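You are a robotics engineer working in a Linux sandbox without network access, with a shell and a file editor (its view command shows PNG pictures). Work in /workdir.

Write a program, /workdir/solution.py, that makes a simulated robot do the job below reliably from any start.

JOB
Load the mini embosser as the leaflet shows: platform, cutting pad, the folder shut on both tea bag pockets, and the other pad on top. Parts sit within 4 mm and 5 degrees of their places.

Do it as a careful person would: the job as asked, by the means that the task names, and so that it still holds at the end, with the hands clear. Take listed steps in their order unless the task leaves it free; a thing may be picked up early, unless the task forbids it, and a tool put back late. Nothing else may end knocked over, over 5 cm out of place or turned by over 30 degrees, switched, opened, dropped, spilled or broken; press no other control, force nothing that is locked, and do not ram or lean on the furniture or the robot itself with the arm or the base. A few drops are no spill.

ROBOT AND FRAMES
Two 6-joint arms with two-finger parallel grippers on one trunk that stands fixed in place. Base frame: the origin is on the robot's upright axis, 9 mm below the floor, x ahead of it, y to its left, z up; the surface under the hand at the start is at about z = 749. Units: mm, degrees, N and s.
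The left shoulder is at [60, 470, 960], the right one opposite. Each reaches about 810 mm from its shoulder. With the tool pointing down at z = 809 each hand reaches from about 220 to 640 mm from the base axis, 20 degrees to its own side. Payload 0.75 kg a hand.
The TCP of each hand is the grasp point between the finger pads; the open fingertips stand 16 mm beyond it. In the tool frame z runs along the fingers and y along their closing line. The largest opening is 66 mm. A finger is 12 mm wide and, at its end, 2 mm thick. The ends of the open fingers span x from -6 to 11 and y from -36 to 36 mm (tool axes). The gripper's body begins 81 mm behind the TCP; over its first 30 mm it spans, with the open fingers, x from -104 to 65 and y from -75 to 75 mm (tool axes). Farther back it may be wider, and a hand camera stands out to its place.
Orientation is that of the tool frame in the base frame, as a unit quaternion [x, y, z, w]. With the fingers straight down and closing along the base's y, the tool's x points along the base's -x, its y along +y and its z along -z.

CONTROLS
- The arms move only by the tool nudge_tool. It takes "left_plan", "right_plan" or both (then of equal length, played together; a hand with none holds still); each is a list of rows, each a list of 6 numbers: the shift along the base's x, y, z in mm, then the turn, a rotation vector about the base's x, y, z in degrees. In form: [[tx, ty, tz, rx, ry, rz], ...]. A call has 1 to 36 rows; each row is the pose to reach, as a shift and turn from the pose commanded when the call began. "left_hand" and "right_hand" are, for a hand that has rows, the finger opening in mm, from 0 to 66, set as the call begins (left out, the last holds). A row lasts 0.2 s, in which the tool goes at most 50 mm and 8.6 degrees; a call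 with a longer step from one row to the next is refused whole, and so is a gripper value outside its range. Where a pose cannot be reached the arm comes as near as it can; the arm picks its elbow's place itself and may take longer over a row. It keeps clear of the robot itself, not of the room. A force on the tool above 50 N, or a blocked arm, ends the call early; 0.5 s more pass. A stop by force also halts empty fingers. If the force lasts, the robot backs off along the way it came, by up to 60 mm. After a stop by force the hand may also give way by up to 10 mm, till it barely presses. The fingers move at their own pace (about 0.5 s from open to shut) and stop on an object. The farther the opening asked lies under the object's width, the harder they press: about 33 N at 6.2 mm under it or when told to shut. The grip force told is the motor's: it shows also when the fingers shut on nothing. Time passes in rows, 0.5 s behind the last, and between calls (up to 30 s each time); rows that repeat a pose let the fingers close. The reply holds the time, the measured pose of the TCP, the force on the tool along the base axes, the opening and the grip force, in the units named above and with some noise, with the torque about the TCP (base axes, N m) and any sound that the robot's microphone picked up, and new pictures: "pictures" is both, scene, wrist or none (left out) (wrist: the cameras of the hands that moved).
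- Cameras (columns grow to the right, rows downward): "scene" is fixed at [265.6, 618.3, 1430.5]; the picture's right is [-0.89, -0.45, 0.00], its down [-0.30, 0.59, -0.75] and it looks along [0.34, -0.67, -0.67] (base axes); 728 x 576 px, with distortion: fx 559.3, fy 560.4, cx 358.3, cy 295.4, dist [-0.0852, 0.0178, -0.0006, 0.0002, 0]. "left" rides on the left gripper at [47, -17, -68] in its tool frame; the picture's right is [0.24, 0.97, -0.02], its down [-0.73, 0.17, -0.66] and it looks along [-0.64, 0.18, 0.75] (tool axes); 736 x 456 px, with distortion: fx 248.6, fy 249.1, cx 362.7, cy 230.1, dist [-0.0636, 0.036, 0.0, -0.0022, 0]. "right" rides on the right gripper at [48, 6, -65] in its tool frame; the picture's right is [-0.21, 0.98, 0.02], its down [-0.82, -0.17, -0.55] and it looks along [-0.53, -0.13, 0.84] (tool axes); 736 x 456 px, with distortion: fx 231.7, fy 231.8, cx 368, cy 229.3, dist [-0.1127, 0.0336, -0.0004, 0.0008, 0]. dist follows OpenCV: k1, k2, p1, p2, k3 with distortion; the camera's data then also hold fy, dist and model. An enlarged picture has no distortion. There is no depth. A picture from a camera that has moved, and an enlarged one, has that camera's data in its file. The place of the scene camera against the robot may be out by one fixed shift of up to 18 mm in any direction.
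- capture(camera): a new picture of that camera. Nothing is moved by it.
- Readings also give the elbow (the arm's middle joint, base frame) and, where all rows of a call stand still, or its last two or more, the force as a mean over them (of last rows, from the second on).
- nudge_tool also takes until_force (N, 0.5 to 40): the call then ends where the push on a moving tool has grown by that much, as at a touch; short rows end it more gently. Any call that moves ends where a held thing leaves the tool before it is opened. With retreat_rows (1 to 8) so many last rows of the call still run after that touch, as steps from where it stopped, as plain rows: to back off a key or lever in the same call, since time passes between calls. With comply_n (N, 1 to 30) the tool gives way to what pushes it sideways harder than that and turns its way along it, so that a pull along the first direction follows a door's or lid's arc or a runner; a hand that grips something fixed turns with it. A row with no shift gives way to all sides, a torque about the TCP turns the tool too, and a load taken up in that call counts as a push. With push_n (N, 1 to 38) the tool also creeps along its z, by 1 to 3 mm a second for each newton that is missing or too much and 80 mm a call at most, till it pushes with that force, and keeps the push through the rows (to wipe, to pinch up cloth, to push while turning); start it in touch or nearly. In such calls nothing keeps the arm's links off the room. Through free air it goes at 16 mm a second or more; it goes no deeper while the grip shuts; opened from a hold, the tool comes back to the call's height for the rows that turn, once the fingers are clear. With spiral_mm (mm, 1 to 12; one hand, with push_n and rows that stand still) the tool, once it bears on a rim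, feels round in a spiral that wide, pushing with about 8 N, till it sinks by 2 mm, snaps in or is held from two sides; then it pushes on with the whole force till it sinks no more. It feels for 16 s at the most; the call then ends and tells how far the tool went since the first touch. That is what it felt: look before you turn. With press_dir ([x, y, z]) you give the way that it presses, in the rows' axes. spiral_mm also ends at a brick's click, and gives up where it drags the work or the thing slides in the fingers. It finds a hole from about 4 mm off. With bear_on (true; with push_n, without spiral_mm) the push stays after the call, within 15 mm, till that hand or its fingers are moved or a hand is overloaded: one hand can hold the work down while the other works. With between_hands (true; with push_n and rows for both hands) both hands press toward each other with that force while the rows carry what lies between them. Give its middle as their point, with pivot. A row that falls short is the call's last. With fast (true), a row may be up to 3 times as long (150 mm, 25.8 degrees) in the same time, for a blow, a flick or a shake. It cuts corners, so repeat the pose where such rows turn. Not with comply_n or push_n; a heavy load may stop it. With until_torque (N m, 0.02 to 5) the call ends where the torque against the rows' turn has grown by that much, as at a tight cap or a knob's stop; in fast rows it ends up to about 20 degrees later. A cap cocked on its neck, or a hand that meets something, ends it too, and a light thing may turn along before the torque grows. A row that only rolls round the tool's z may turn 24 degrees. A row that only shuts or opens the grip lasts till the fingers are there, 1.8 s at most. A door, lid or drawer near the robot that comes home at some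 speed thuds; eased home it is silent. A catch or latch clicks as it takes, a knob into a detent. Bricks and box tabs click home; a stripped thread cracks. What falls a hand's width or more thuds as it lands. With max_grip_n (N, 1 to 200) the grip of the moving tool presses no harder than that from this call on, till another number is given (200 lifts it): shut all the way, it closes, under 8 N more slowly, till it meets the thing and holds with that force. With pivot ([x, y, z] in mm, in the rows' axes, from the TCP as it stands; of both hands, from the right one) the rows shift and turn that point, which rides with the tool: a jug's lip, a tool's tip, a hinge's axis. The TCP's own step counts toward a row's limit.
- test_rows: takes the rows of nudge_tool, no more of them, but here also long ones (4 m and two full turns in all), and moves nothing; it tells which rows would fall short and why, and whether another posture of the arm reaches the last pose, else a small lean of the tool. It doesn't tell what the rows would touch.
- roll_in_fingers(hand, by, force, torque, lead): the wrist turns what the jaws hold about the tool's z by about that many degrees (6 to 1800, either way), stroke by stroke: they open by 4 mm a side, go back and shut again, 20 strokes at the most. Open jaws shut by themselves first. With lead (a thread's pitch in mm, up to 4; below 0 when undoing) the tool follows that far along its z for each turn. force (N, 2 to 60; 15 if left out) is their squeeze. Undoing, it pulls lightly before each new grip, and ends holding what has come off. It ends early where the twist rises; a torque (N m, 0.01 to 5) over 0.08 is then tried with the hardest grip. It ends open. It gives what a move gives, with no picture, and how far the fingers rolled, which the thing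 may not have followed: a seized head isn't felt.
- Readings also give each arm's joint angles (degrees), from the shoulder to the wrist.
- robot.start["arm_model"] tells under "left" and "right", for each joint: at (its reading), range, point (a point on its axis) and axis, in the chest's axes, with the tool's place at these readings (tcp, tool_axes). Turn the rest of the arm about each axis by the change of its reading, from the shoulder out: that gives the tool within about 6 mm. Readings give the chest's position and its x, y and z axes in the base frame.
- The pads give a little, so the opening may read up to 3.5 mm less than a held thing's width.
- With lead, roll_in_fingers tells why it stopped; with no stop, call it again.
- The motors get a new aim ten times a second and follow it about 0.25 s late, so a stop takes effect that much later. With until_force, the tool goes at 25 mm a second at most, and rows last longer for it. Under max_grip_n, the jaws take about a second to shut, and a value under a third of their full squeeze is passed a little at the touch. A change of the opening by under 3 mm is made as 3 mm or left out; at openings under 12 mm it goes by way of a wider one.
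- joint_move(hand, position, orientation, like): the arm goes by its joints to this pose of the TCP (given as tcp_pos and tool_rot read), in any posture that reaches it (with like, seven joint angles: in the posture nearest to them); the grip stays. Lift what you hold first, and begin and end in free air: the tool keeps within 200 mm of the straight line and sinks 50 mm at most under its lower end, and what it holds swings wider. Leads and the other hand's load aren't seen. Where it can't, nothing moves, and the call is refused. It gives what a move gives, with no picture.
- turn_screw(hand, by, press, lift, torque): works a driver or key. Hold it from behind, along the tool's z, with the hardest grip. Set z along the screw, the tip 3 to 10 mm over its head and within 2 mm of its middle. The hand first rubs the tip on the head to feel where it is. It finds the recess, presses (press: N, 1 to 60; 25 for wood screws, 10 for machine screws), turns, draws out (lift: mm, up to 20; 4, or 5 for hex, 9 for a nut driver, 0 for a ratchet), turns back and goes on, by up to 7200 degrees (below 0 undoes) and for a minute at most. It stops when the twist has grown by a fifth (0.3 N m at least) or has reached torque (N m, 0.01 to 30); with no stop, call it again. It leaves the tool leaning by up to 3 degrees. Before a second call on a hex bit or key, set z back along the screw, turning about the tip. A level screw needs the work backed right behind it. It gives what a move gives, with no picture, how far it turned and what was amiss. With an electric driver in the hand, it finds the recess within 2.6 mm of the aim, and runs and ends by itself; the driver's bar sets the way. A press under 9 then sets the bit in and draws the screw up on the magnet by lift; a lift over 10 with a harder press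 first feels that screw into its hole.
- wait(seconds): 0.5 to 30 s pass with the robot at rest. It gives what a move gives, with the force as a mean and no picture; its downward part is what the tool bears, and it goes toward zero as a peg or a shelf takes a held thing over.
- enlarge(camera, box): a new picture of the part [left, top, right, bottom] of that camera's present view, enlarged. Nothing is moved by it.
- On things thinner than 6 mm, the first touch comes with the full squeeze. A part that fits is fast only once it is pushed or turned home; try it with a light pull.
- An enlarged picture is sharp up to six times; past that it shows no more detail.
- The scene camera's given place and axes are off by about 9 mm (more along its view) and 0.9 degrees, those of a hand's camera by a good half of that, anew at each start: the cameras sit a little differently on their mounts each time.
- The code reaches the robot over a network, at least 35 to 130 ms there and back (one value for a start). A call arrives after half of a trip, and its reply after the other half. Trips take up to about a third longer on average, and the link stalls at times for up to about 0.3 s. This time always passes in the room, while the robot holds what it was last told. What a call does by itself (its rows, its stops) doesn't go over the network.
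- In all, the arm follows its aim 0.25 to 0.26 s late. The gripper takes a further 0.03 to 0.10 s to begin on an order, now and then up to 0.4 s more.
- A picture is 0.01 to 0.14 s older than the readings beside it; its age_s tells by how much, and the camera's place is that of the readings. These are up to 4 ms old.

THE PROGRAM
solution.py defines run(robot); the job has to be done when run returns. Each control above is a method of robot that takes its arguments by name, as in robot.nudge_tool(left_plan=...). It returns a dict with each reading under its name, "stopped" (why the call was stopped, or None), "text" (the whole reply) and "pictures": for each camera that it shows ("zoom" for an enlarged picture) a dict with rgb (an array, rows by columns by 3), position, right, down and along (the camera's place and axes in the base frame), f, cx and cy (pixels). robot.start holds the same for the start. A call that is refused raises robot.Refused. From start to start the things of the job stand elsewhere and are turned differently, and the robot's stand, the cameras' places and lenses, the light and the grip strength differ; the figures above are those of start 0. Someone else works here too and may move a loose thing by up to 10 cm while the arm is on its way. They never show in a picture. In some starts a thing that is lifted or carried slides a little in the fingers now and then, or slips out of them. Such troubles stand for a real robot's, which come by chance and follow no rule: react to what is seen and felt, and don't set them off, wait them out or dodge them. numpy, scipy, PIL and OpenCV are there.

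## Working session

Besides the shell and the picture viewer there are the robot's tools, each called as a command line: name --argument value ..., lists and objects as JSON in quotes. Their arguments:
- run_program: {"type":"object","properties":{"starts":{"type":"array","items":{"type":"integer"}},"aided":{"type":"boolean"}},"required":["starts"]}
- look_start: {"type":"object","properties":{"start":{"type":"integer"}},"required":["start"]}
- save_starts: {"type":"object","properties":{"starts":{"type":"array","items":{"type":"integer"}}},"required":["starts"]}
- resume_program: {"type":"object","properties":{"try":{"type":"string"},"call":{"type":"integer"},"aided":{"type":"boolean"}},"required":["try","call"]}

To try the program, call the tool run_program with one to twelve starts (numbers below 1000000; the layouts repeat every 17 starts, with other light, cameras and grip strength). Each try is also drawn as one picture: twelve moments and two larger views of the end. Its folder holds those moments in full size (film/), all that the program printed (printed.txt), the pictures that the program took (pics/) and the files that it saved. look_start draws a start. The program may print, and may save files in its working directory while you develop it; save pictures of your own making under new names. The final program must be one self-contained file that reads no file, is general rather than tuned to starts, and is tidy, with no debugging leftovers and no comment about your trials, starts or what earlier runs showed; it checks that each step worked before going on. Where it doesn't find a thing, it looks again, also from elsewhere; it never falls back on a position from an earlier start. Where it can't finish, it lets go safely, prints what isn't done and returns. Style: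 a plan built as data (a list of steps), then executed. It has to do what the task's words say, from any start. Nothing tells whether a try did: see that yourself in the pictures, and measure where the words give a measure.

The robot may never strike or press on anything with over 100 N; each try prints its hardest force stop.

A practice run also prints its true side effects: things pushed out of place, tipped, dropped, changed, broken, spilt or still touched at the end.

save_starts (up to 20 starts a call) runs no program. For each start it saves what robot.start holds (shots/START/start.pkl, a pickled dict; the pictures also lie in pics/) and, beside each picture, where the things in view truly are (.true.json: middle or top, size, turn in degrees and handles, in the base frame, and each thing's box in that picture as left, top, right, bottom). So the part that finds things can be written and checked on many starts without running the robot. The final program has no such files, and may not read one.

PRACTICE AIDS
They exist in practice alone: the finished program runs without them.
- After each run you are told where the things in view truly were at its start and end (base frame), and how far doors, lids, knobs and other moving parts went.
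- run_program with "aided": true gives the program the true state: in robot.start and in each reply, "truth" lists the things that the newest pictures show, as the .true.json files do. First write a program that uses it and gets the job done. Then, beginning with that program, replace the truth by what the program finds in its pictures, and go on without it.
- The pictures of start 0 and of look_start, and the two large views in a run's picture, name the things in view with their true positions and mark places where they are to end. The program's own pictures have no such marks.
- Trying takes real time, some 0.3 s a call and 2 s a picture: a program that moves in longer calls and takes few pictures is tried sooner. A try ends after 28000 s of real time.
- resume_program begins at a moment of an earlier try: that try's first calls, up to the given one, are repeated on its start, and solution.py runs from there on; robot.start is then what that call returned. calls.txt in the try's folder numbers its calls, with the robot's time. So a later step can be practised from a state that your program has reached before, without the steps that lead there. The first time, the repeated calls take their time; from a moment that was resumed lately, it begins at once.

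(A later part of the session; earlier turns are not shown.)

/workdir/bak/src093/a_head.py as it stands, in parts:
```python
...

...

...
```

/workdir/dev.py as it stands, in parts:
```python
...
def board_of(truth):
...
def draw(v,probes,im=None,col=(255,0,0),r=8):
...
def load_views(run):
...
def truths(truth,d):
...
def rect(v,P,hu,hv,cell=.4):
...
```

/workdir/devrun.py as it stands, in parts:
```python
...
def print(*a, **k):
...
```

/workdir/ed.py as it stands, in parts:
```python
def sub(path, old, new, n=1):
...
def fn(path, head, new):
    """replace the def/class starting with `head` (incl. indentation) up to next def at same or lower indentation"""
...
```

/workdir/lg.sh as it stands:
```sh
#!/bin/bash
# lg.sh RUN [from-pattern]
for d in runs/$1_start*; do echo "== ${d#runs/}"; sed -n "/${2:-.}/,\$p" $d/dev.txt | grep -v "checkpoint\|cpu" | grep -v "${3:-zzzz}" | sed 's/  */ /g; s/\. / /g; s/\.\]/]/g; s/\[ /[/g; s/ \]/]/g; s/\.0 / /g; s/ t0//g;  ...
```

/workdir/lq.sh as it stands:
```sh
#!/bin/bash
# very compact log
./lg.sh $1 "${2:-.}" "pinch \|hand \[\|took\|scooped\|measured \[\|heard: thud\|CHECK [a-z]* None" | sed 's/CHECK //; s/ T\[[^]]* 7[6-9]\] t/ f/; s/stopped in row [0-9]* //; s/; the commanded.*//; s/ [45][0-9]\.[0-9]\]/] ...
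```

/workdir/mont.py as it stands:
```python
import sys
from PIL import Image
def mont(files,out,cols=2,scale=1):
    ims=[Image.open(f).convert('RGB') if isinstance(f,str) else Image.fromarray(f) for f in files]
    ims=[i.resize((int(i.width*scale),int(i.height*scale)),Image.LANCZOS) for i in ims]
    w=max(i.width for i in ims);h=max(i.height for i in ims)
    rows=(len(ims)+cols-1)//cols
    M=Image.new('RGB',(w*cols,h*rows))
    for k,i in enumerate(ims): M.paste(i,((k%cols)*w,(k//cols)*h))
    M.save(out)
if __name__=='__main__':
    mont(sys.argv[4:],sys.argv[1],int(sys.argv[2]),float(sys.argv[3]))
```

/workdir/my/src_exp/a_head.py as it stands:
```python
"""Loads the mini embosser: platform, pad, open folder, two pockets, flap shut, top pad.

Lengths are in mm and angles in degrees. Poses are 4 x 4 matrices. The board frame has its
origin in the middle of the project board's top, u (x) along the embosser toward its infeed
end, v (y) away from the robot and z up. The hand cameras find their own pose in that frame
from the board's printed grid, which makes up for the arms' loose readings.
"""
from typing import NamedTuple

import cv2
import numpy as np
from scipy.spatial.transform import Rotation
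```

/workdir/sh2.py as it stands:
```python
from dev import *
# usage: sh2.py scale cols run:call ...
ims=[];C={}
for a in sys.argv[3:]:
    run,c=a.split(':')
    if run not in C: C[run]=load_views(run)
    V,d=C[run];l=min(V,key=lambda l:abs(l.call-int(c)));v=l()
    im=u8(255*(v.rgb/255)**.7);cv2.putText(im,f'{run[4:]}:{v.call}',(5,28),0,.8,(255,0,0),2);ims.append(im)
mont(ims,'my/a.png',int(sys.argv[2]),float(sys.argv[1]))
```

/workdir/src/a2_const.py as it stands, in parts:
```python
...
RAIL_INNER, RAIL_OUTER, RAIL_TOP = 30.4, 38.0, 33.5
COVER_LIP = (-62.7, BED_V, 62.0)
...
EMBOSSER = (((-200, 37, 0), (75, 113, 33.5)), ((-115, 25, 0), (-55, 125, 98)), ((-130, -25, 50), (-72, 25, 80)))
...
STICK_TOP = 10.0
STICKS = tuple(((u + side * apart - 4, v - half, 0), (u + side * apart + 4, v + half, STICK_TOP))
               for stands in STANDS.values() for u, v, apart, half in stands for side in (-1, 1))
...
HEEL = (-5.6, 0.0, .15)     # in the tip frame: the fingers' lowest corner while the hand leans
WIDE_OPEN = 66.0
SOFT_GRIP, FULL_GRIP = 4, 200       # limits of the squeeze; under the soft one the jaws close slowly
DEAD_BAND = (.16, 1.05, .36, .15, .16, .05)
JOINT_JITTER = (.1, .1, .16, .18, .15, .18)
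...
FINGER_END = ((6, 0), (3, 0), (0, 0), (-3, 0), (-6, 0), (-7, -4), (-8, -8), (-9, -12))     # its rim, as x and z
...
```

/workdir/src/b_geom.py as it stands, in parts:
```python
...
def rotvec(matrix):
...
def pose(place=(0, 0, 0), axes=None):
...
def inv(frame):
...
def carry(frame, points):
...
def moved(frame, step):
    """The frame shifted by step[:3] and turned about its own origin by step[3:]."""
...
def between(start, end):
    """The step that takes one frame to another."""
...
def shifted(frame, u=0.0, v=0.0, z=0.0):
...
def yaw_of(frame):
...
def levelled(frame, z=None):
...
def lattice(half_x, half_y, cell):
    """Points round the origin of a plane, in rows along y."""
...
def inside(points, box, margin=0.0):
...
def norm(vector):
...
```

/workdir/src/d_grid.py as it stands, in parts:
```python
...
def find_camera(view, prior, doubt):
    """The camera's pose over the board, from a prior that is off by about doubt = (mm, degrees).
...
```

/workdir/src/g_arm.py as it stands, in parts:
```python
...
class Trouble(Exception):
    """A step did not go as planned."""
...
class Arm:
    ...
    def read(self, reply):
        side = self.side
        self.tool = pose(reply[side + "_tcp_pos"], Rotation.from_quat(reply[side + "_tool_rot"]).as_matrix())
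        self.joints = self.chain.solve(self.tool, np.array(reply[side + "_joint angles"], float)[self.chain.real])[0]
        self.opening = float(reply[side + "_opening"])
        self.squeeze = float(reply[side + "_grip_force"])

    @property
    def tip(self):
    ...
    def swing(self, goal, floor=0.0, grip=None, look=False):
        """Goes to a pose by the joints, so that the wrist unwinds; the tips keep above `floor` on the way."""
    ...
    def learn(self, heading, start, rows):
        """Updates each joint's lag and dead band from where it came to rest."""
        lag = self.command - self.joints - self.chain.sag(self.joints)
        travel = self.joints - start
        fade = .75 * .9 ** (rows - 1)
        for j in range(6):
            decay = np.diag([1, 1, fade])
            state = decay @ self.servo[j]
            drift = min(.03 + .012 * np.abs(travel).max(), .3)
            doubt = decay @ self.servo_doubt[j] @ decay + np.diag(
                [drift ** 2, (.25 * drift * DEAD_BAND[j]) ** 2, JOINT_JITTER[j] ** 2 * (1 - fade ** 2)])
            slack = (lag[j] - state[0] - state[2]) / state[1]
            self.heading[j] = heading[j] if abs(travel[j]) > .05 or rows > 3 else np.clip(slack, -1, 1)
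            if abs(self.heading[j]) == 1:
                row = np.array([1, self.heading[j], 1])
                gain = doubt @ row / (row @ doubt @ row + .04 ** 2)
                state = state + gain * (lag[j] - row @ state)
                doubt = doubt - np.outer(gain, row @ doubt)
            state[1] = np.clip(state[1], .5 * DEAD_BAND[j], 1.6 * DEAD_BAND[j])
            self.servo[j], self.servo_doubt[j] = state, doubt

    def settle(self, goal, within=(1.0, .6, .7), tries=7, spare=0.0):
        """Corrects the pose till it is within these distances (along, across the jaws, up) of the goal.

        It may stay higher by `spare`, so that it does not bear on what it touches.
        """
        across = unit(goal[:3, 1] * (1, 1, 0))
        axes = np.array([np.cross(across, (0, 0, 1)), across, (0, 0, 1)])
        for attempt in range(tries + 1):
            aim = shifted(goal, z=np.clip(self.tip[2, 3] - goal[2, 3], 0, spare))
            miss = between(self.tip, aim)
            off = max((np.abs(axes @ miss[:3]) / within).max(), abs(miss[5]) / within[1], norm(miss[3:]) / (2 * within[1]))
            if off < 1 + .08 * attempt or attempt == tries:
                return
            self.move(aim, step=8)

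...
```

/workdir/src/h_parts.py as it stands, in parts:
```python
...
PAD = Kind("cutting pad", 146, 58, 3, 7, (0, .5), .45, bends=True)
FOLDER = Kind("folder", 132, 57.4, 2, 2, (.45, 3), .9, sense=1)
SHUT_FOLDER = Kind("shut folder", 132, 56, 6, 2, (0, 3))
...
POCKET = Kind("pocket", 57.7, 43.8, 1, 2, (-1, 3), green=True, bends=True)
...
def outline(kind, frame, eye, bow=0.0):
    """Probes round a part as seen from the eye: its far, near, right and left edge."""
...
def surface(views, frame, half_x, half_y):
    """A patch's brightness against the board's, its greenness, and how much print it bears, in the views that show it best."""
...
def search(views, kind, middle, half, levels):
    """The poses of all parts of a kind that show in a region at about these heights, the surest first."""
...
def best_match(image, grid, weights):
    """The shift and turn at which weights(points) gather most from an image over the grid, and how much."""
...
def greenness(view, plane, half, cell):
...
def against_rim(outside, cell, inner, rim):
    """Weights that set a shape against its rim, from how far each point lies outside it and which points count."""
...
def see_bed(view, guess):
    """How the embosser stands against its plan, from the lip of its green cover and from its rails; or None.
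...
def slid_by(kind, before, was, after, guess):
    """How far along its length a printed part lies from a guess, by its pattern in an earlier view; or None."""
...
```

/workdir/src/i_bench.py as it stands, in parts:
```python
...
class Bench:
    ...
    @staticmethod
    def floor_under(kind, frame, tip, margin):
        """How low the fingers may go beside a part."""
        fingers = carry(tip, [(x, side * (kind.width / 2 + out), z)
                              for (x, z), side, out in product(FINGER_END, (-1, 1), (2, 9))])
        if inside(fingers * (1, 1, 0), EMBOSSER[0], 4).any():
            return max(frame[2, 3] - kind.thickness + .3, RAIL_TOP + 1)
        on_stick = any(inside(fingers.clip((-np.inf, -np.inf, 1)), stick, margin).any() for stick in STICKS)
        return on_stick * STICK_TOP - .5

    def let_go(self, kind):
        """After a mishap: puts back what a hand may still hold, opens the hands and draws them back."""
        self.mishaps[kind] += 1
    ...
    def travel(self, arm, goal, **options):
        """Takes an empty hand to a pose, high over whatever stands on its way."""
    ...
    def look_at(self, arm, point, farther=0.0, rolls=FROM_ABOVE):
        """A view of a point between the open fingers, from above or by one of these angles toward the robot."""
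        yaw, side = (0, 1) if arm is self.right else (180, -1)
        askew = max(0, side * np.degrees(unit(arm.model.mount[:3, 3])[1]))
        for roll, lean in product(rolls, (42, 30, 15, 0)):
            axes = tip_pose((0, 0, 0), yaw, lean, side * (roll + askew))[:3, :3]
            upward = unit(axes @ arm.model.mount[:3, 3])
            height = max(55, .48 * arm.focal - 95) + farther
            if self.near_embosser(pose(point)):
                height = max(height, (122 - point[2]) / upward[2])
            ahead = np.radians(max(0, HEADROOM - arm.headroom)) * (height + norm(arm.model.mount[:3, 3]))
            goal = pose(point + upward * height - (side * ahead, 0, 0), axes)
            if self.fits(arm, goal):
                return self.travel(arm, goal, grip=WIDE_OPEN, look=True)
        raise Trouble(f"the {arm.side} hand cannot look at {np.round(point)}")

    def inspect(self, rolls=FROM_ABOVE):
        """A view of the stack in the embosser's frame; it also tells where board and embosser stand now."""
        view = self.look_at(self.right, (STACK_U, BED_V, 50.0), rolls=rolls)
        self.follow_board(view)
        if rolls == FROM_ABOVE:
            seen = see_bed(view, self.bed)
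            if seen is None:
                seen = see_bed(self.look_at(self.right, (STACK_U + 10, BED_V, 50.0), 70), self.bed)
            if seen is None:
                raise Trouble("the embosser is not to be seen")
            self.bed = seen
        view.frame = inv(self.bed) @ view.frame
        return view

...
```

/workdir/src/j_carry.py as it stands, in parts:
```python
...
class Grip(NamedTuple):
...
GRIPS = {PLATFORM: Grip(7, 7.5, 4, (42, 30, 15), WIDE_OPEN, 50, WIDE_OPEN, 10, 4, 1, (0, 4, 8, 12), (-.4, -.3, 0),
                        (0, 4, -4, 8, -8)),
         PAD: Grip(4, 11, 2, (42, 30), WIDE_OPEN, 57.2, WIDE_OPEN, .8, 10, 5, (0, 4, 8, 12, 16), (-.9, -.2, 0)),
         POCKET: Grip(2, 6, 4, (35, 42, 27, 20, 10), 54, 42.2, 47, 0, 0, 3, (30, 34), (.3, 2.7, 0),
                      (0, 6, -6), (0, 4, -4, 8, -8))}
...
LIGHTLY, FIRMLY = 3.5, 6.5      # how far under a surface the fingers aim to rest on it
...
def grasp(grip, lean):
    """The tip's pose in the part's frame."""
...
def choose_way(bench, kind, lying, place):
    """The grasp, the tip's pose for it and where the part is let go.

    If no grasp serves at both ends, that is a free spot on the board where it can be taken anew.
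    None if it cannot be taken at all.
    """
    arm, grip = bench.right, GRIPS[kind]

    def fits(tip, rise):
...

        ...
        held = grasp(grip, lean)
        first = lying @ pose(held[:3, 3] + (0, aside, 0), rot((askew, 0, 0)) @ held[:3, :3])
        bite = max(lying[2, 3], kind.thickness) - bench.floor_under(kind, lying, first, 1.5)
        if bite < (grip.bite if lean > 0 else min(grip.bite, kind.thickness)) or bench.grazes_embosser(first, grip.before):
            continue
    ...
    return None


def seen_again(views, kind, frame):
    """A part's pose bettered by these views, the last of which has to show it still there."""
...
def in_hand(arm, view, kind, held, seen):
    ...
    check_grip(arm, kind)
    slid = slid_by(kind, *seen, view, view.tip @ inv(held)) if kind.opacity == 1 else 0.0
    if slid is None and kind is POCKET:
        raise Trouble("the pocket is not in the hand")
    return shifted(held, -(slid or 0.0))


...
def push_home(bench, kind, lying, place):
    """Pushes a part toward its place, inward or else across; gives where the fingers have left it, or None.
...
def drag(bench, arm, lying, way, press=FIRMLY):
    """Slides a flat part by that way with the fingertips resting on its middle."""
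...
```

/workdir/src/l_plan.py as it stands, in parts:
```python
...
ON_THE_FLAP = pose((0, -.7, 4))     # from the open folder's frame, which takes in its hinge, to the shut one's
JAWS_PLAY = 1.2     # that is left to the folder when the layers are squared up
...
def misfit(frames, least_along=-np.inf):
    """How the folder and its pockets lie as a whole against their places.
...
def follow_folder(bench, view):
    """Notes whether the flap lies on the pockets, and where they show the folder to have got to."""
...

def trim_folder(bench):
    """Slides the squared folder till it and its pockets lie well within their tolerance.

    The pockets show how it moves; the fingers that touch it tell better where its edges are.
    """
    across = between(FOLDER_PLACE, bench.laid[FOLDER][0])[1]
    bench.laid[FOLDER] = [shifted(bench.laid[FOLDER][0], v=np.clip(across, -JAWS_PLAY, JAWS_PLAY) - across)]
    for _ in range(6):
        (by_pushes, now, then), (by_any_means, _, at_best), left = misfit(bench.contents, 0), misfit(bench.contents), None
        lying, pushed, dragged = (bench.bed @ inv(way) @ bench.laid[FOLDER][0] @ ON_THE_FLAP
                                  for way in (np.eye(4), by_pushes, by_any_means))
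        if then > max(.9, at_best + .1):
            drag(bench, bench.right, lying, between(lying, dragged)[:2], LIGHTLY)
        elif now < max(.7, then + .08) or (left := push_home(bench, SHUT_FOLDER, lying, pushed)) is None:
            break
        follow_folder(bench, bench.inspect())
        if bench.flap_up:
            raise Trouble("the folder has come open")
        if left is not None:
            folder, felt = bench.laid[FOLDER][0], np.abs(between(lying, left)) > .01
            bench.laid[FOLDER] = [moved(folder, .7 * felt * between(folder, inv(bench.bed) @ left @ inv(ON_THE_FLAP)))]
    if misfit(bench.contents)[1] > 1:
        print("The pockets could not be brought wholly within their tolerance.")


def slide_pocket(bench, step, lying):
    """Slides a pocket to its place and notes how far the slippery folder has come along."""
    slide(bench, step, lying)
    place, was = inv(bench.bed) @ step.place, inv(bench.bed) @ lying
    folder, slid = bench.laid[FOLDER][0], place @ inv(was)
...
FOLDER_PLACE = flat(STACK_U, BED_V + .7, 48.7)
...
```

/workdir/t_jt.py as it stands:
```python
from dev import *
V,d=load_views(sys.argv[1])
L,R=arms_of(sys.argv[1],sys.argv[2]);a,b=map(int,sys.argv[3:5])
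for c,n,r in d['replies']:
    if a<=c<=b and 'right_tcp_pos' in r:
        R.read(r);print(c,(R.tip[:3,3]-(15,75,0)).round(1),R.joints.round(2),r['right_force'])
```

```bash
cd /workdir && grep -v " hand \[\|pinch" runs/099_start133/dev.txt | awk '/step3/{p=1} p' | cut -c1-150; echo; ./lq.sh 099 | grep 163
```

```text
[143] checkpoint step3
[155] took pocket [  40.1 -109.7   10.6] -3.1 t0 TRUE[  40. -110.   14.] -3.0 t1  open 42.2 0.1 held [-1.23  0.   -2.23]
[166] CHECK pocket [-15.   75.3  49.7] 2.6 t0 TRUE[-15.  75.  49.] 3.0 t0  TRUE[ 16. 102.  78.]  t 85.4 
[166] checkpoint step4
[176] took pocket [-112.  -118.7    5.9] 20.6 t11 TRUE[-111. -119.   10.] 21.0 t11  open 42.2 1.2 held [-4.14  0.   -5.05]
[181] PRINT the outer pocket in the folder: the pocket is not in the hand
[191] CHECK pocket None TRUE[-15.  75.  49.] 3.0 t0  TRUE[ 16. 102.  78.]  t 85.4 
[204] took pocket [-112.1 -117.8    8.5] 21.2 t12 TRUE[-113. -117.   10.] 21.0 t11  open 42.2 1.3 held [-4.19  0.   -5.57]
[209] PRINT the outer pocket in the folder: the pocket is not in the hand
[219] CHECK pocket None TRUE[-15.  75.  49.] 3.0 t0  TRUE[ 16. 102.  78.]  t 85.4 
[230] took pocket [-112.7 -114.8    9.2] 21.2 t12 TRUE[-115. -119.   12.] 20.0 t14  open 41.9 0.1 held [-4.75  0.   -5.2 ]
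[235] PRINT the outer pocket in the folder: the pocket is not in the hand
[245] CHECK pocket None TRUE[-16.  76.  49.] 3.0 t0  TRUE[ 16. 103.  78.]  t 85.4 
[264] took pocket [-111.  -118.8    9.7] 20.8 t12 TRUE[-118. -120.   11.] 23.0 t15  open 42.2 0.0 held [-4.99  0.   -5.95]
[265] PRINT the outer pocket in the folder: the pocket is not in the hand
[277] PRINT Stopped, as the embosser is not to be seen. Not done: the outer pocket in the folder; the pockets straightened; the folder shut; the layer
[278] cpu 100.563571507

== 099_start163|[29] slid [-233.7 -119 14.2] 170.8 [-4 26] T[-237 -87 14] 171 |[44] slid|[59] !! (right hand): the held thing left the tool|[59] P the right arm did not get there: (right hand): the held thing left the tool|[82] slid|[97] slid|[112] slid|[117] P the platform lies where it cannot be taken|[144] slid|[202] platform [15.7 74.4] 0.1 T[16 74] 0 |[231] pad [17.5 76] 0 T[18 76] 0 |[283] folder [15 74.9] -0.4 T[15 73] -1 f 87.6 |[305] pocket [-17.7 76] 0.7 T[-17 76] 0 f 87.6 |[325] pocket [46.7 73.9] -1.3 T[47 73] -2 f 87.6 |[325] straightened [0 -0.8 -0.4] [-1.3 1 0.7] [0.3 -1.1 -1.3]|[340] shut folder [16.9 77.2] -0.9 T[17 76] -1 |[356] shut folder [15.1 78.2] -1 T[16 77] -2 |[356] misfit [0 2.9 -2.2] 1.38 0.43|[364] pushed 44 -1.0|[366] misfit [0 2.1 -3.3] 1.31 0.43|[366] PRINT The pockets could not be brought wholly within their tolerance.|[380] P the fingers do not hold the pad|[390] pad None T[17 76] -1 T[16 76] -3 |[405] P the fingers do not hold the pad|[415] pad None T[17 76] -1 T[16 76] -3 |[446] !! (right hand): the force on the tool passed its limit at 50 N (the readings are fr|[446] P the right arm did not get there: (right hand): the force on the tool passed its li|[454] pad None T[17 76] -1 T[16 75] -3 |[479] !! (right hand): the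 force on the tool passed its limit at 57 N (the readings are fr|[495] pad [16.5 80.5] -0.8 T[17 78] 0 T[16 75] -3 |[509] pushed 49 -4.1|[511] pad [16.5 78.5] 0 T[17 78] 0 T[16 75] -3 |[513] P the right arm did not get there: out of reach|[520] pad [15.5 78.5] 0.8 T[17 78] 0 T[16 75] -3 |[522] P the right arm did not get there: out of reach|[528] P out of reach Not done: the other pad on top.|
```

```bash
cd /workdir && awk '/step4/{p=1} p' runs/099_start133/dev.txt | grep " hand \[" | cut -c1-130; python3 t_jt.py 099_start133 4 172 178 | cut -c1-40,70-; python3 sh2.py 0.6 3 099_start133:173 099_start133:177 099_start133:178 099_start133:245 099_start133:275 099_start133:277
```

```text
[177]  hand [-3.  0.  0.] droop 0 [-107.5 -117.6   24.1] 20.3 t13 TRUE[-110. -119.   25.] 21.0 t12 
[178]  hand [-1.  0.  0.] droop 0 [ 74.7 -38.2  72.1] 0.5 t0 TRUE[ 71. -39.  74.] 1.0 t1 
[205]  hand [-3.  0.  0.] droop 0 [-109.3 -116.2   24.1] 20.4 t11 TRUE[-112. -118.   26.] 21.0 t11 
[206]  hand [0. 0. 0.] droop 0 [ 74.5 -38.7  71.4] 0.6 t0 TRUE[ 71. -39.  74.] 1.0 t0 
[231]  hand [-3.  0.  0.] droop 0 [-109.2 -117.    23.3] 20.0 t12 TRUE[-114. -120.   28.] 20.0 t17 
[232]  hand [0. 0. 0.] droop 0 [ 75.5 -41.2  71.2] 0.5 t0 TRUE[ 72. -42.  75.] 1.0 t5 
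172 [-130.3 -194.2   14.1] [ 56.27  64.9] [-15.5, -22.8, 2.9]
173 [-131.5 -194.6   12.8] [ 56.31  66.4] [0.7, 0.1, 2.2]
175 [-129.4 -195.     2.3] [ 56.46  66.4] [17.0, 25.6, -3.4]
176 [-129.6 -194.4    2. ] [ 56.46  66.2] [17.8, 24.6, -4.7]
177 [-128.1 -194.9   17.7] [ 56.46  65.1] [0.2, -0.9, -7.7]
178 [  51.5 -113.2   67. ] [ 35.03  29.1] [12.4, 9.2, -4.5]
```

View /workdir/my/a.png

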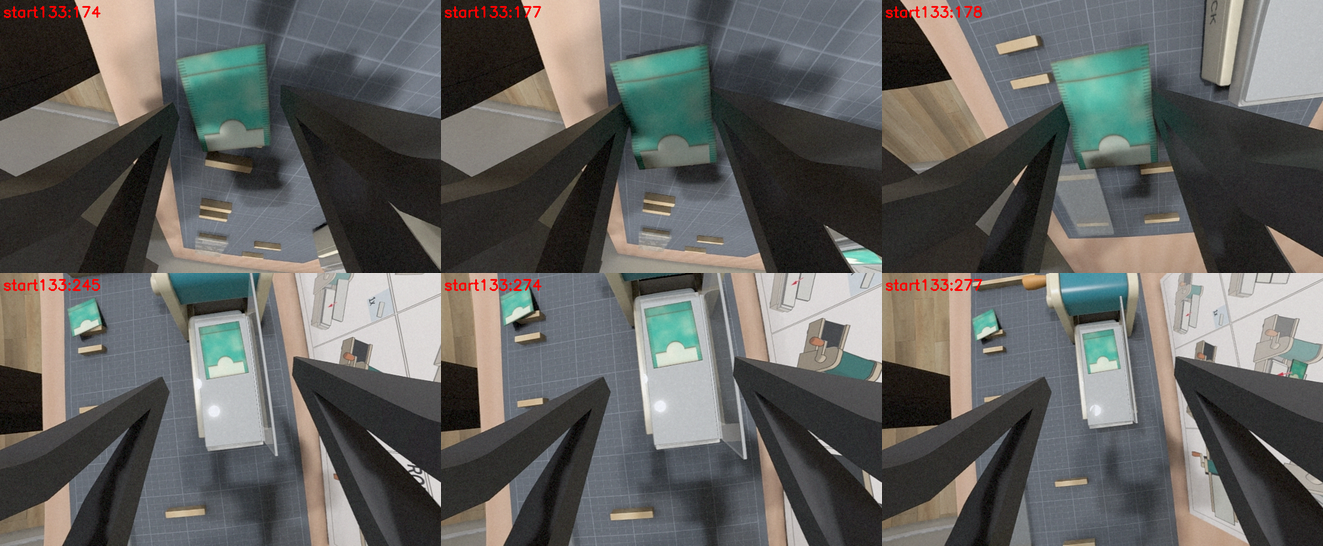

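```bash
cd /workdir && cat > t_133.py <<'E'
from dev import *
V,d=load_views('099_start133');B0=board_of(d['start']['truth'])
for l in V:
    if l.side=='right' and l.call>=166:
        b=[t for t in l.m['truth'] if 'board' in t['name']]
        cam=l.m['pic'];told=np.array(cam['position'])
        print(l.call,int(l.m['located']),l.m['tip'][:3,3].round(),(l.m['frame'][:3,3]-carry(inv(B0),told)).round(),(carry(inv(B0),b[0]['centre'])[:2].round(),b[0]['yaw']) if b else '',end=' | ' if l.call%1 else '\n') if l.call>225 else 0
E
python3 t_133.py; cat src/d_grid.py | sed -n '/^def find_camera/,$p'; cat src/f_calib.py | sed -n 1,75p
```

```text
228 1 [-119. -117.   14.] [  5.  -3. -23.] (array([0., 0.]), -96.0)
231 1 [-115. -120.   17.] [  5.  -4. -23.] (array([-1.,  1.]), -96.0)
232 1 [ 68. -41.  66.] [ -1.  -8. -21.] (array([-1.,  1.]), -96.0)
235 1 [39. 72. 71.] [ -6.  -1. -18.] (array([-1.,  1.]), -96.0)
244 1 [ 40.  64. 115.] [-15. -11. -25.] (array([-1.,  1.]), -96.0)
245 1 [ 34.  74. 128.] [-15. -12. -25.] (array([-1.,  1.]), -96.0)
246 1 [ 61.  72. 121.] [-15. -12. -24.] (array([-1.,  1.]), -96.0)
247 1 [107.  71. 121.] [-15. -12. -24.] (array([-1.,  1.]), -96.0)
248 1 [ 50.  71. 145.] [-15. -12. -25.] (array([-1.,  1.]), -96.0)
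251 1 [-113. -120.   24.] [  7.  -5. -22.] (array([-1.,  1.]), -96.0)
255 1 [-115. -122.   11.] [  7.  -6. -22.] (array([-1.,  1.]), -96.0)
265 1 [-115. -122.   17.] [  7.  -6. -22.] (array([-2.,  4.]), -97.0)
274 1 [ 36.  68. 106.] [-14. -13. -25.] (array([-2.,  4.]), -97.0)
276 1 [ 33.  75. 123.] [-14. -15. -25.] (array([-2.,  4.]), -97.0)
277 1 [ 54.  78. 175.] [-15. -13. -25.] (array([-2.,  4.]), -97.0)
def find_camera(view, prior, doubt):
    """The camera's pose over the board, from a prior that is off by about doubt = (mm, degrees).

    Gives the pose and its information matrix, or None where the picture leaves it open.
    """
    lines, focal, frame = thin_lines(view), view.focal[0], prior
    if len(lines[0]) < 60:
        return None
    if doubt[0] + 3 * doubt[1] > 2.5:
        frame = lock_on_grid(lines, prior, focal, doubt)
        if frame is None:
            return None
        span = int(min(3 * doubt[0] / GRID_CELL + 2, 22))
        steps = np.mgrid[-span:span + 1, -span:span + 1, 0:1].reshape(3, -1).T
        bold = bold_votes(lines, frame, focal)
        off = norm(frame[:2, 3] - steps[:, :2] * GRID_CELL - prior[:2, 3]) / (doubt[0] + 1)
        score = (landmark_votes(view, frame, steps * GRID_CELL) - off ** 2
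                 + 12 * (bold[0, steps[:, 0] % 5] + bold[1, steps[:, 1] % 5]))
        second, best = np.argsort(score)[-2:]
        if score[best] < max(score[second] + 6, 10):
            return None
        frame = shifted(frame, *(-steps[best] * GRID_CELL))
    frame, information, support = grid_polish(lines, frame, focal, 1, (3, 1))
    return (frame, information) if support.min() > 40 else None


class Calibration:
    """Learns where the fingertips truly are over the board for given joint readings.

    Its numbers: a correction of the board's pose (6), the joints' zero errors (6), a correction
    of the camera's mount (6).
    """

    SPREAD = np.array([100, 100, 15, .4, .4, 10] + [2, .5, .5, 4.5, 2, 2.5] + [5, 4, 6, .4, .4, .4], float)

    def __init__(self, chain, board, mount):
        self.chain, self.board, self.told_mount = chain, board, mount
        self.numbers = np.zeros(18)
        self.covariance = np.diag(self.SPREAD ** 2)
        self.sightings = []
        self.finger_sightings = []

    @property
    def mount(self):
        """The camera in the tip frame."""
        return moved(self.told_mount, self.numbers[12:])

    @property
    def base(self):
        """The robot's base in the board frame."""
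        return inv(moved(self.board, self.numbers[:6]))

    def tip(self, joints):
        return self.base @ self.chain.forward(joints + self.numbers[6:12]) @ pose(TIP)

    def joints_for(self, tip, near):
        zero = self.numbers[6:12]
        joints, miss = self.chain.solve(inv(self.base) @ tip @ inv(pose(TIP)), near + zero)
        return joints - zero, miss

    def joints_to(self, place, near):
        """The joints that bring the tips to a place with the least change; the hand may turn a little."""
        joints, scale = near, np.array([1, 1, 1, .5, .5, .5])
        goal = inv(self.base) @ pose(place, self.tip(near)[:3, :3]) @ inv(pose(TIP))
        for _ in range(4):
            tool, slope = self.chain.jacobian(joints + self.numbers[6:12])
            miss, slope = between(tool, goal) * scale, slope * scale[:, None]
            joints = joints + np.linalg.solve(slope.T @ slope + .02 * np.eye(6), slope.T @ miss - .02 * (joints - near))
        return joints

    def camera(self, joints):
        """The camera's pose in the board frame, and its step for each of the numbers."""
        tool, points, axes = self.chain.links(joints + self.numbers[6:12])
        camera = tool @ pose(TIP) @ self.mount
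        eye, turn = camera[:3, 3], self.base[:3, :3]
        slope = np.zeros((6, 18))
        slope[:3, :3] = slope[3:, 3:6] = -np.eye(3)
        slope[:3, 3:6] = -np.radians(np.cross(np.eye(3), eye - self.board[:3, 3] - self.numbers[:3])).T
        slope[:, 6:12] = np.c_[np.radians(np.cross(axes, eye - points)), axes].T
        slope[:3, 12:15] = slope[3:, 15:] = tool[:3, :3]
        return self.base @ camera, np.vstack([turn @ slope[:3], turn @ slope[3:]])

    def doubt(self, joints):
        """How far the camera's predicted pose may be off, as (mm, degrees)."""
        slope = self.camera(joints)[1]
        spread = np.sqrt(np.diag(slope @ self.covariance @ slope.T))
        return spread[:3].max() + .3, spread[3:].max() + .1

    def add(self, joints, camera, information):
        floor = np.diag(np.repeat([.2, .07], 3) ** 2)
        weight = np.linalg.inv(np.linalg.inv(information + 1e-4 * np.eye(6)) + floor)
        self.sightings.append((joints, camera, weight))
        self.refit()

    def shift_board(self, shift):
        """Takes all that was learnt over to the board's new frame."""
        self.numbers[:6] = between(self.board, inv(shift @ self.base))
        self.sightings = [(joints, shift @ camera, weight / 2) for joints, camera, weight in self.sightings]

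    def refit(self):
```

```bash
cd /workdir && cat > t_133.py <<'E'
from dev import *
V,d=load_views('099_start133');ims=[]
for l in V:
    if l.side=='right' and l.call in (166,245,274,276,277):
        v=l();f=find_camera(v,v.frame,(15,3))
        sh=levelled(f[0]@inv(v.frame),0);v.frame=sh@v.frame
        half, cell, lip = (45, 85), .5, pose(COVER_LIP)
        green, valid = greenness(v, lip, half, cell)
        def weights(points):
            front, side = points[..., 0], -points[..., 1] - RAIL_OUTER
            along, corner = (abs(front) < 4) & (abs(side + 30) < 30), (abs(side) < 8) & (abs(front + 3) < 2.5)
            return (2 * against_rim(front, cell, along, along) + against_rim(side, cell, corner, corner)) / 3
        step, score = best_match((green - np.median(green)).clip(0, .25) * valid, lattice(*half, cell), weights)
        print(l.call,sh[:2,3],round(yaw_of(sh),2),step[:2,3],yaw_of(step),round(score,3),np.median(green),see_bed(v,np.eye(4)) is not None)
        ims.append(rect(v,lip,45,85,.5))
    if l.call in (174,177,178,181): ims.append(rect(l(),l.m['tip']@inv(shifted(grasp(GRIPS[POCKET],35),z=2.5)),45,85,.5))
mont(ims,'my/a.png',9,.8)
E
python3 t_133.py
```

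```text
166 [-0.01 -0.05] 0.03 [ 0.  -0.5] -0.7500000000000001 0.227 0.054689478 True
245 [0.14 0.42] -0.07 [ 0.  -0.5] -0.7500000000000001 0.224 0.05577151 True
274 [ 1.31 -2.29] 0.36 [45. 15.] 0.7500000000000001 0.186 0.023877662 True
276 [0.11 0.6 ] -0.11 [ 0. -1.] 0.0 0.224 0.054634284 True
277 [0.05 0.36] 0.03 [ 0. -1.] -0.7500000000000001 0.218 0.05434241 True
```

View /workdir/my/a.png

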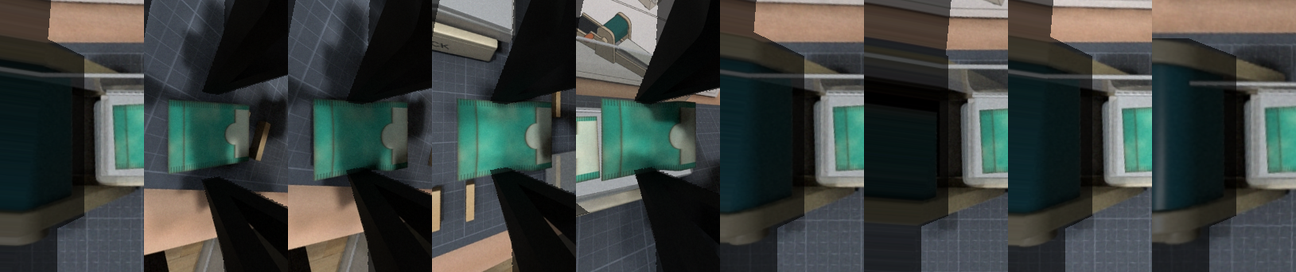

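```bash
cd /workdir && cat > t_m.py <<'E'
from dev import *
# t_m.py RUN_startN a b : goal, miss and servo state per move
M=pickle.load(open(f'runs/{sys.argv[1]}/moves.pkl','rb'));a,b=map(int,sys.argv[2:4])
V,d=load_views(sys.argv[1]);R={c:r for c,n,r in d['replies']}
for m in M:
    if a<=m['call']<=b and m['side']=='right':
        r=R[m['call']];print(m['call'],m['rows'],carry(m['tip'],HEEL).round(1),'miss',m['miss'][:3].round(1),'j2',m['servo'][1].round(2),int(m['heading'][1]),r['right_opening'],np.round(r['right_force']).astype(int))
E
python3 t_m.py 099_start133 251 276
```

```text
252 4 [-111.3 -121.1   10.1] miss [-0.3 -0.6 -2.8] j2 [-1.66  1.22 -0.27] 1 53.8 [4 5 3]
253 1 [-113.6 -118.6   18.5] miss [-2.6  1.8  5.7] j2 [-1.6   1.22 -0.11] 1 53.8 [-16 -23   2]
254 3 [-109.9 -120.5   11. ] miss [ 1.1 -0.1 -1.9] j2 [-1.68  1.22 -0.13] -1 53.8 [17 25 -5]
256 2 [-109.9 -120.2    3.2] miss [1.  0.2 1.3] j2 [-1.65  1.19 -0.07] 1 53.8 [-17 -22   2]
257 1 [-111.3 -120.3    1.5] miss [-0.4  0.  -0.4] j2 [-1.64  1.19 -0.05] 1 53.4 [13 19  8]
260 1 [-112.  -119.8    4.5] miss [-1.   0.6  2.6] j2 [-1.67  1.18 -0.06] 1 53.8 [-16 -22   2]
261 1 [-112.1 -119.8    4.5] miss [-1.2  0.6  2.6] j2 [-1.51  1.2   0.11] 1 53.8 [ -8 -12   3]
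262 1 [-112.1 -119.8    4.5] miss [-1.2  0.6  2.6] j2 [-1.38  1.21  0.24] 1 53.8 [1 1 3]
263 1 [-110.6 -119.8    1.4] miss [ 0.4  0.6 -0.6] j2 [-1.25  1.22  0.33] 1 53.8 [-16 -23   3]
265 4 [-109.7 -120.1   17.4] miss [ 1.1  0.2 -3.5] j2 [-1.37  1.21  0.12] -1 41.9 [ 5  8 -7]
266 3 [-111.  -119.8   24.8] miss [-0.2  0.5  1.9] j2 [-1.41  1.23  0.04] 1 41.9 [-14 -22   2]
267 3 [-110.1 -121.1    6.9] miss [ 0.8 -0.8 -1.1] j2 [-1.36  1.25  0.09] 1 41.9 [ -8 -11   4]
269 5 [-112.1 -119.9   45.8] miss [-0.3 -0.  -0.8] j2 [-1.54  1.23 -0.12] -1 53.8 [-2 -2 -7]
273 7 [-114.8 -127.5  133.1] miss [-2.7  2.4 18.2] j2 [-1.5   1.22 -0.04] -1 53.8 [1 0 0]
274 13 [ 40.3  68.2 102.5] miss [  4.1  -7.4 -15.7] j2 [-0.55  1.15  0.22] -1 65.9 [15  6 -4]
275 3 [ 41.9  54.7 109.1] miss [ 0.7 -1.5 -2.2] j2 [-0.99  1.18  0.01] -1 65.9 [16  5 -5]
276 5 [ 36.9  75.2 119. ] miss [ 0.8 -0.5  0.8] j2 [-1.01  1.18 -0.01] 1 65.9 [-13  -6   2]
```

```bash
cd /workdir && python3 - <<'E'
from ed import *
sub('g_', """                gain = doubt @ row / (row @ doubt @ row + .04 ** 2)
                state = state + gain * (lag[j] - row @ state)
""", """                spread = np.sqrt(row @ doubt @ row + .04 ** 2)
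                gain = doubt @ row / spread ** 2
                state = state + gain * np.clip(lag[j] - row @ state, -2.5 * spread, 2.5 * spread)       # a joint may overshoot
""")
sub('i_', """            if self.fits(arm, goal):
                return self.travel(arm, goal, grip=WIDE_OPEN, look=True)
""", """            if self.fits(arm, goal):
                view = self.travel(arm, goal, grip=WIDE_OPEN, look=True)
                return view if norm(between(arm.tip, goal)[:3]) < 9 else arm.swing(goal, look=True)
""")
sub('i_', """            if seen is None:
                seen = see_bed(self.look_at""", """            if seen is None or norm(between(self.bed, seen)) > 8:
                seen = see_bed(self.look_at""")
sub('j_', """    slid = slid_by(kind, *seen, view, view.tip @ inv(held)) if kind.opacity == 1 else 0.0
    if slid is None and kind is POCKET:
        raise Trouble("the pocket is not in the hand")
""", """    part = view.tip @ inv(held)
    slid = slid_by(kind, *seen, view, part) if kind.opacity == 1 else 0.0
    if slid is None and kind.green and not surface([view], part, 14, 14)[1] > .25:
        raise Trouble(f"the {kind.name} is not in the hand")
""")
E
python3 t_g3.py 099_start163 325 366 | cut -c1-130; python3 t_m.py 099_start163 372 380;  python3 t_m.py 099_start163 440 447; grep -n "44[0-9]\]\|47[0-9]\]\|48[0-9]\]" runs/099_start163/dev.txt | cut -c1-200
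```

```text
325 [ 31.  -2. 127.] 66.1 pad(4 -0 0) fol(0 -2 -1) poc(-32 1 0) poc(32 -2 -2) fla(1 27 87.6)
334 [-23. -30.  80.] 16.0 pad(4 -0 0) fol(1 -1 -1) poc(-32 1 0) poc(32 -2 -2) fla(1 1 19.4)
335 [-14. -26.  77.] 16.0 pad(4 -0 0) fol(2 1 -1) poc(-30 4 0) poc(34 1 -3) fla(2 3 18.4)
336 [-14. -27.  76.] 16.0 pad(4 -0 0) fol(2 1 -1) poc(-30 4 0) poc(34 1 -3) fla(2 3 17.2)
337 [-17. -46.  74.] 16.0 pad(4 -0 0) fol(2 1 -1) poc(-30 4 0) poc(34 1 -3) fla(2 1 -0.0)
344 [39. -2. 53.] 65.8 pad(3 2 0) fol(1 3 -1) poc(-32 6 0) poc(33 4 -2) fla(1 3 -0.0)
348 [37. -5. 49.] 65.2 pad(3 2 0) fol(1 3 -1) poc(-32 6 0) poc(33 3 -2) fla(1 3 -0.0)
349 [37. -5. 50.] 65.8 pad(2 1 -1) fol(1 2 -2) poc(-32 5 -1) poc(32 2 -3) fla(1 2 -0.0)
362 [52. -9. 57.] 65.8 pad(2 1 -1) fol(1 1 -3) poc(-32 5 -2) poc(32 0 -4) fla(1 1 -0.0)
372 4 [218.5 -36.3  14.2] miss [-0.1 -1.  -0.6] j2 [-1.98  1.33 -0.09] 1 65.8 [-2  0  4]
374 3 [217.7 -31.4   9.3] miss [-0.9  4.   9.9] j2 [-2.02  1.33 -0.08] 1 66.1 [-18  -8  19]
375 2 [217.8 -31.1   9.4] miss [-0.8  4.3 10. ] j2 [-1.62  1.35  0.27] 1 66.1 [-6 -9 24]
376 2 [217.7 -31.    9.3] miss [-0.9  4.4  9.9] j2 [-1.26  1.38  0.56] 1 66.1 [-7 -9 31]
377 2 [217.6 -30.9   9.2] miss [-1.   4.5  9.8] j2 [-0.95  1.4   0.76] 1 65.8 [-5 -9 34]
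378 2 [217.4 -30.7   9.5] miss [-1.2  4.7 10.1] j2 [-0.64  1.42  0.91] 1 65.5 [-8 -7 38]
380 4 [218.3 -39.9  19.1] miss [  1.3  -7.  -19.5] j2 [-0.33  1.44  1.03] -1 57.4 [12  3 -8]
440 2 [214.3 -28.9   7.1] miss [-1.4  4.5  7.7] j2 [1.27 1.13 1.01] 1 63.0 [ 2  2 41]
443 2 [213.7 -29.3   7.4] miss [-2.  4.  8.] j2 [1.48 1.14 0.99] 1 63.0 [ 7  5 42]
444 2 [213.8 -29.1   7.4] miss [-1.9  4.3  7.9] j2 [1.69 1.16 0.98] 1 63.3 [12  6 45]
445 2 [213.8 -29.1   7.5] miss [-2.   4.2  8.1] j2 [1.93 1.17 1.02] 1 63.8 [ 9  4 46]
67:[446] !! stopped in row 3 (right hand): the force on the tool passed its limit at 50 N (the readings are from after the stop); the commanded pose is now the measured one []
68:[446] PRINT the other pad on top: the right arm did not get there: stopped in row 3 (right hand): the force on the tool passed its limit at 50 N (the readings are from after the stop); the commande
70:[479] !! stopped in row 1 (right hand): the force on the tool passed its limit at 57 N (the readings are from after the stop); the commanded pose is now the measured one []
71:[480] took cutting pad [212.2 -33.1   9.8] 5.9 t13 TRUE[210. -30.  13.] 5.0 t17  open 55.2 2.6 held [-1.09  0.   -0.09]
72:[481]  hand [0. 0. 0.] droop 0 [214.2 -30.2  33.2] 6.5 t14 TRUE[212. -32.  37.] 6.0 t21 
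73:[482]  hand [0. 0. 0.] droop 0 [ 48.7 -13.6  70.2] -2.9 t5 TRUE[ 47. -14.  73.] -3.0 t10 
74:[486]  hand [0. 0. 0.] droop 0 [16.9 75.5 71.7] 0.1 t12 TRUE[16. 74. 76.] 0.0 t19 
```

```bash
cd /workdir && cat > t_163.py <<'E'
from dev import *
V,d=load_views('099_start163');ims=[]
ls=[l for l in V if l.side=='right' and 367<=l.call<=373];vs=[l() for l in ls]
for v in vs: print(v.call,[(t[1][:3,3].round(),yaw_of(t[1]),t[2]) for t in truths(v.truth,d) if t[0] is PAD and t[1][2,3]<30])
F=search(vs[:-2],PAD,(220,3),(110,110),(3,12));print([(f[:3,3],rotvec(f[:3,:3])) for f in F])
f=seen_again(list(vs),PAD,F[0]);print(f[:3,3],rotvec(f[:3,:3]))
for v in (vs[0],vs[-1]):
    im=draw(v,np.vstack(outline(PAD,f,v.frame[:3,3])))
    for lo,hi in STICKS: draw(v,np.array([(x,y,10) for x in (lo[0],hi[0]) for y in (lo[1],hi[1])]),im,(0,255,0),14)
    ims.append(im)
mont(ims,'my/a.png',2,.85)
E
python3 t_163.py
```

```text
367 [(array([214., -40.,  12.]), 7.0, 12)]
368 [(array([214., -40.,  12.]), 7.0, 12)]
371 [(array([214., -40.,  12.]), 7.0, 12)]
373 [(array([214., -40.,  12.]), 7.0, 12)]
[(array([214.67, -38.46,   9.01]), array([11.73, -0.56,  7.55]))]
[215.37 -38.16   9.19] [11.98 -0.69  7.67]
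```

View /workdir/my/a.png

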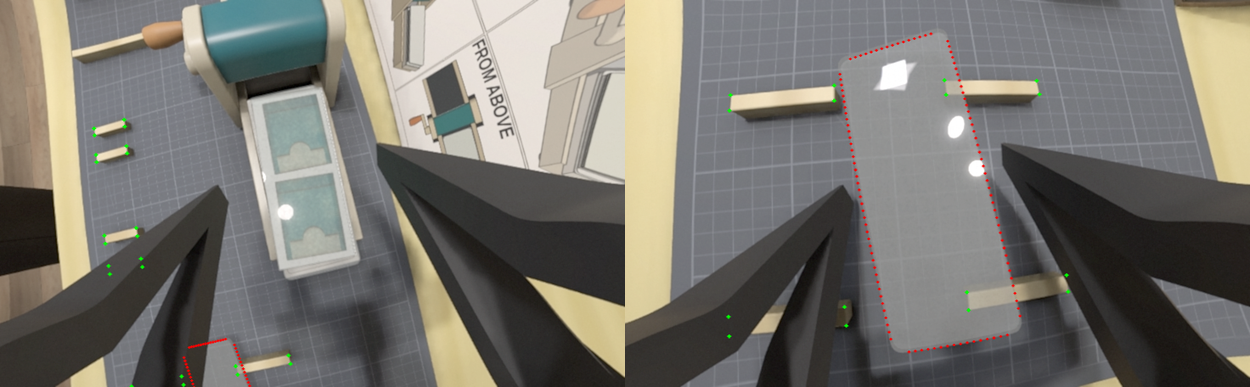

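```bash
cd /workdir && cat > t_fz.py <<'E'
from dev import *
allf=[]
for p in sorted(sum((glob.glob(f'runs/{a}*/moves.pkl') for a in sys.argv[1:]),[])):
    M=pickle.load(open(p,'rb'));V,d=load_views(p.replace('moves','views'));R={c:r for c,n,r in d['replies']}
    f=[(m['call'],m['side'][0],R[m['call']][m['side']+'_force'][2],m['miss'][2],carry(m['tip'],HEEL)[2]) for m in M]
    free=[x[2] for x in f if x[4]>62];allf+=free
    print(p[5:-10],'free max %.0f'%max(free),*['%d%s:f%.0f,m%.0f,z%.0f'%x for x in f if x[2]>13][:9])
print(np.percentile(allf,[50,90,99,99.9]))
E
python3 t_fz.py 096 094
```

```text
094_start118 free max 7
094_start129 free max 6 23l:f14,m5,z12 24l:f13,m6,z12
094_start146 free max 6 23l:f15,m5,z13 24l:f14,m7,z13
096_start127 free max 6
096_start128 free max 6 29l:f13,m7,z13
096_start130 free max 6 285r:f15,m3,z51 286r:f13,m3,z51 287r:f13,m3,z51 302r:f15,m3,z51
096_start131 free max 5
096_start132 free max 6
096_start133 free max 6
096_start134 free max 6 23l:f14,m6,z13
096_start135 free max 6
096_start136 free max 6
096_start137 free max 7
096_start138 free max 5 22l:f14,m5,z13
096_start139 free max 5
[0.3  4.4  5.7  6.52]
```

```bash
cd /workdir && python3 - <<'E'
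from ed import *
sub('g_', """        self.squeeze = float(reply[side + "_grip_force"])
""", """        self.squeeze = float(reply[side + "_grip_force"])
        self.bears = reply[side + "_force"][2] > FREE_FORCE
""")
sub('a2', "DEAD_BAND = ", "FREE_FORCE = 13.0       # the most upward force that the joints' friction feigns\nDEAD_BAND = ")
sub('g_', "            if abs(self.heading[j]) == 1:\n", "            if abs(self.heading[j]) == 1 and not self.bears:\n")
sub('g_', """            if off < 1 + .08 * attempt or attempt == tries:
                return
""", """            if self.bears and miss[2] < -3:
                raise Trouble(f"the {self.side} hand has come down on something")
            if off < 1 + .08 * attempt or attempt == tries:
                return
""")
sub('j_', """        bite = max(lying[2, 3], kind.thickness) - bench.floor_under(kind, lying, first, 1.5)
""", """        bite = max(lying[2, 3], kind.thickness) - bench.floor_under(kind, lying, first, 1.5)
""")
fn('i_', '    def floor_under(', '''
    def floor_under(kind, frame, tip, margin):
        """How low the middle between the fingers may go when they are on both sides of a part."""
        fingers = carry(tip, [(x, side * (kind.width / 2 + out), z)
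                              for (x, z), side, out in product(FINGER_END, (-1, 1), (2, 9))])
        slant = max(0, abs(tip[2, 1]) * (kind.width / 2 + 4) - .5)
        if inside(fingers * (1, 1, 0), EMBOSSER[0], 4).any():
            return max(frame[2, 3] - kind.thickness + .3, RAIL_TOP + 1) + slant
        on_stick = any(inside(fingers.clip((-np.inf, -np.inf, 1)), stick, margin).any() for stick in STICKS)
        return on_stick * STICK_TOP - .5 + slant
''')
fn('l_', 'def trim_folder(', '''
def trim_folder(bench):
    """Slides the squared folder till it and its pockets lie well within their tolerance.

    It is pushed by its edges where that serves, and else dragged. The pockets show how it moves;
    the fingers that push it tell better where its edges are.
    """
    across = between(FOLDER_PLACE, bench.laid[FOLDER][0])[1]
    bench.laid[FOLDER] = [shifted(bench.laid[FOLDER][0], v=np.clip(across, -JAWS_PLAY, JAWS_PLAY) - across)]
    for _ in range(6):
        (by_pushes, now, then), (by_any_means, _, at_best), left = misfit(bench.contents, 0), misfit(bench.contents), None
        lying, pushed, dragged = (bench.bed @ inv(way) @ bench.laid[FOLDER][0] @ ON_THE_FLAP
                                  for way in (np.eye(4), by_pushes, by_any_means))
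        if then < max(.9, at_best + .1) and now > max(.7, then + .08):
            left = push_home(bench, SHUT_FOLDER, lying, pushed)
        if left is None:
            way = between(lying, dragged)[:2]
            if now < max(.9, at_best + .1) or norm(way) < .8:
                break
            drag(bench, bench.right, lying, way, LIGHTLY)
        follow_folder(bench, bench.inspect())
        if bench.flap_up:
            raise Trouble("the folder has come open")
        if left is not None:
            folder, felt = bench.laid[FOLDER][0], np.abs(between(lying, left)) > .01
            bench.laid[FOLDER] = [moved(folder, .7 * felt * between(folder, inv(bench.bed) @ left @ inv(ON_THE_FLAP)))]
    if misfit(bench.contents)[1] > 1:
        print("The pockets could not be brought wholly within their tolerance.")
''')
E
grep -n "step7" runs/099_start163/dev.txt; python3 t_m.py 099_start163 511 523 | cut -c1-90; python3 - <<'E'
from dev import *
V,d=load_views('099_start163')
for c,n,r in d['replies']:
    if c in (513,522): print(c,[l for l in r['text'].splitlines() if 'reach' in l], r['right_joint angles'])
E
```

```text
56:[356] checkpoint step7
511 5 [ 35.7  79.  102.5] miss [  3.1   3.2 -15.8] j2 [ 1.28  1.68 -0.2 ] 1 66.1 [11  6  1
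512 3 [ 42.3  66.1 114.5] miss [ 3.4 -2.7  3.2] j2 [-2.86  1.13 -0.51] -1 66.1 [24 12 -2]
515 5 [ 54.4  56.8 134.9] miss [ -0.7  -6.5 -16.9] j2 [-1.36  0.76 -0.18] -1 23.8 [-6 -3 -
519 9 [ 33.4  74.8 117.3] miss [ 0.5 -0.8 -1.3] j2 [-0.88  0.75 -0.09] 1 66.1 [14  6  3]
520 5 [ 33.6  77.6 115.1] miss [ 0.9  2.  -3.1] j2 [-1.46  0.64 -0.06] -1 66.1 [29 16 -1]
513 ['right hand out of reach, approached as far as the arm can: row 10 (row 10: joint 2 at its end (1 is at the shoulder); short by 2.0 mm and 7.0 degrees)'] [29.8, 68.2, 0.0, 14.3, 31.9, 80.1, 62.3]
522 ['right hand out of reach, approached as far as the arm can: row 2 (row 2: the arm is stretched; short by 2.0 mm and 7.0 degrees)'] [31.7, 69.2, 0.0, 12.9, 28.0, 77.5, 7.2]
```

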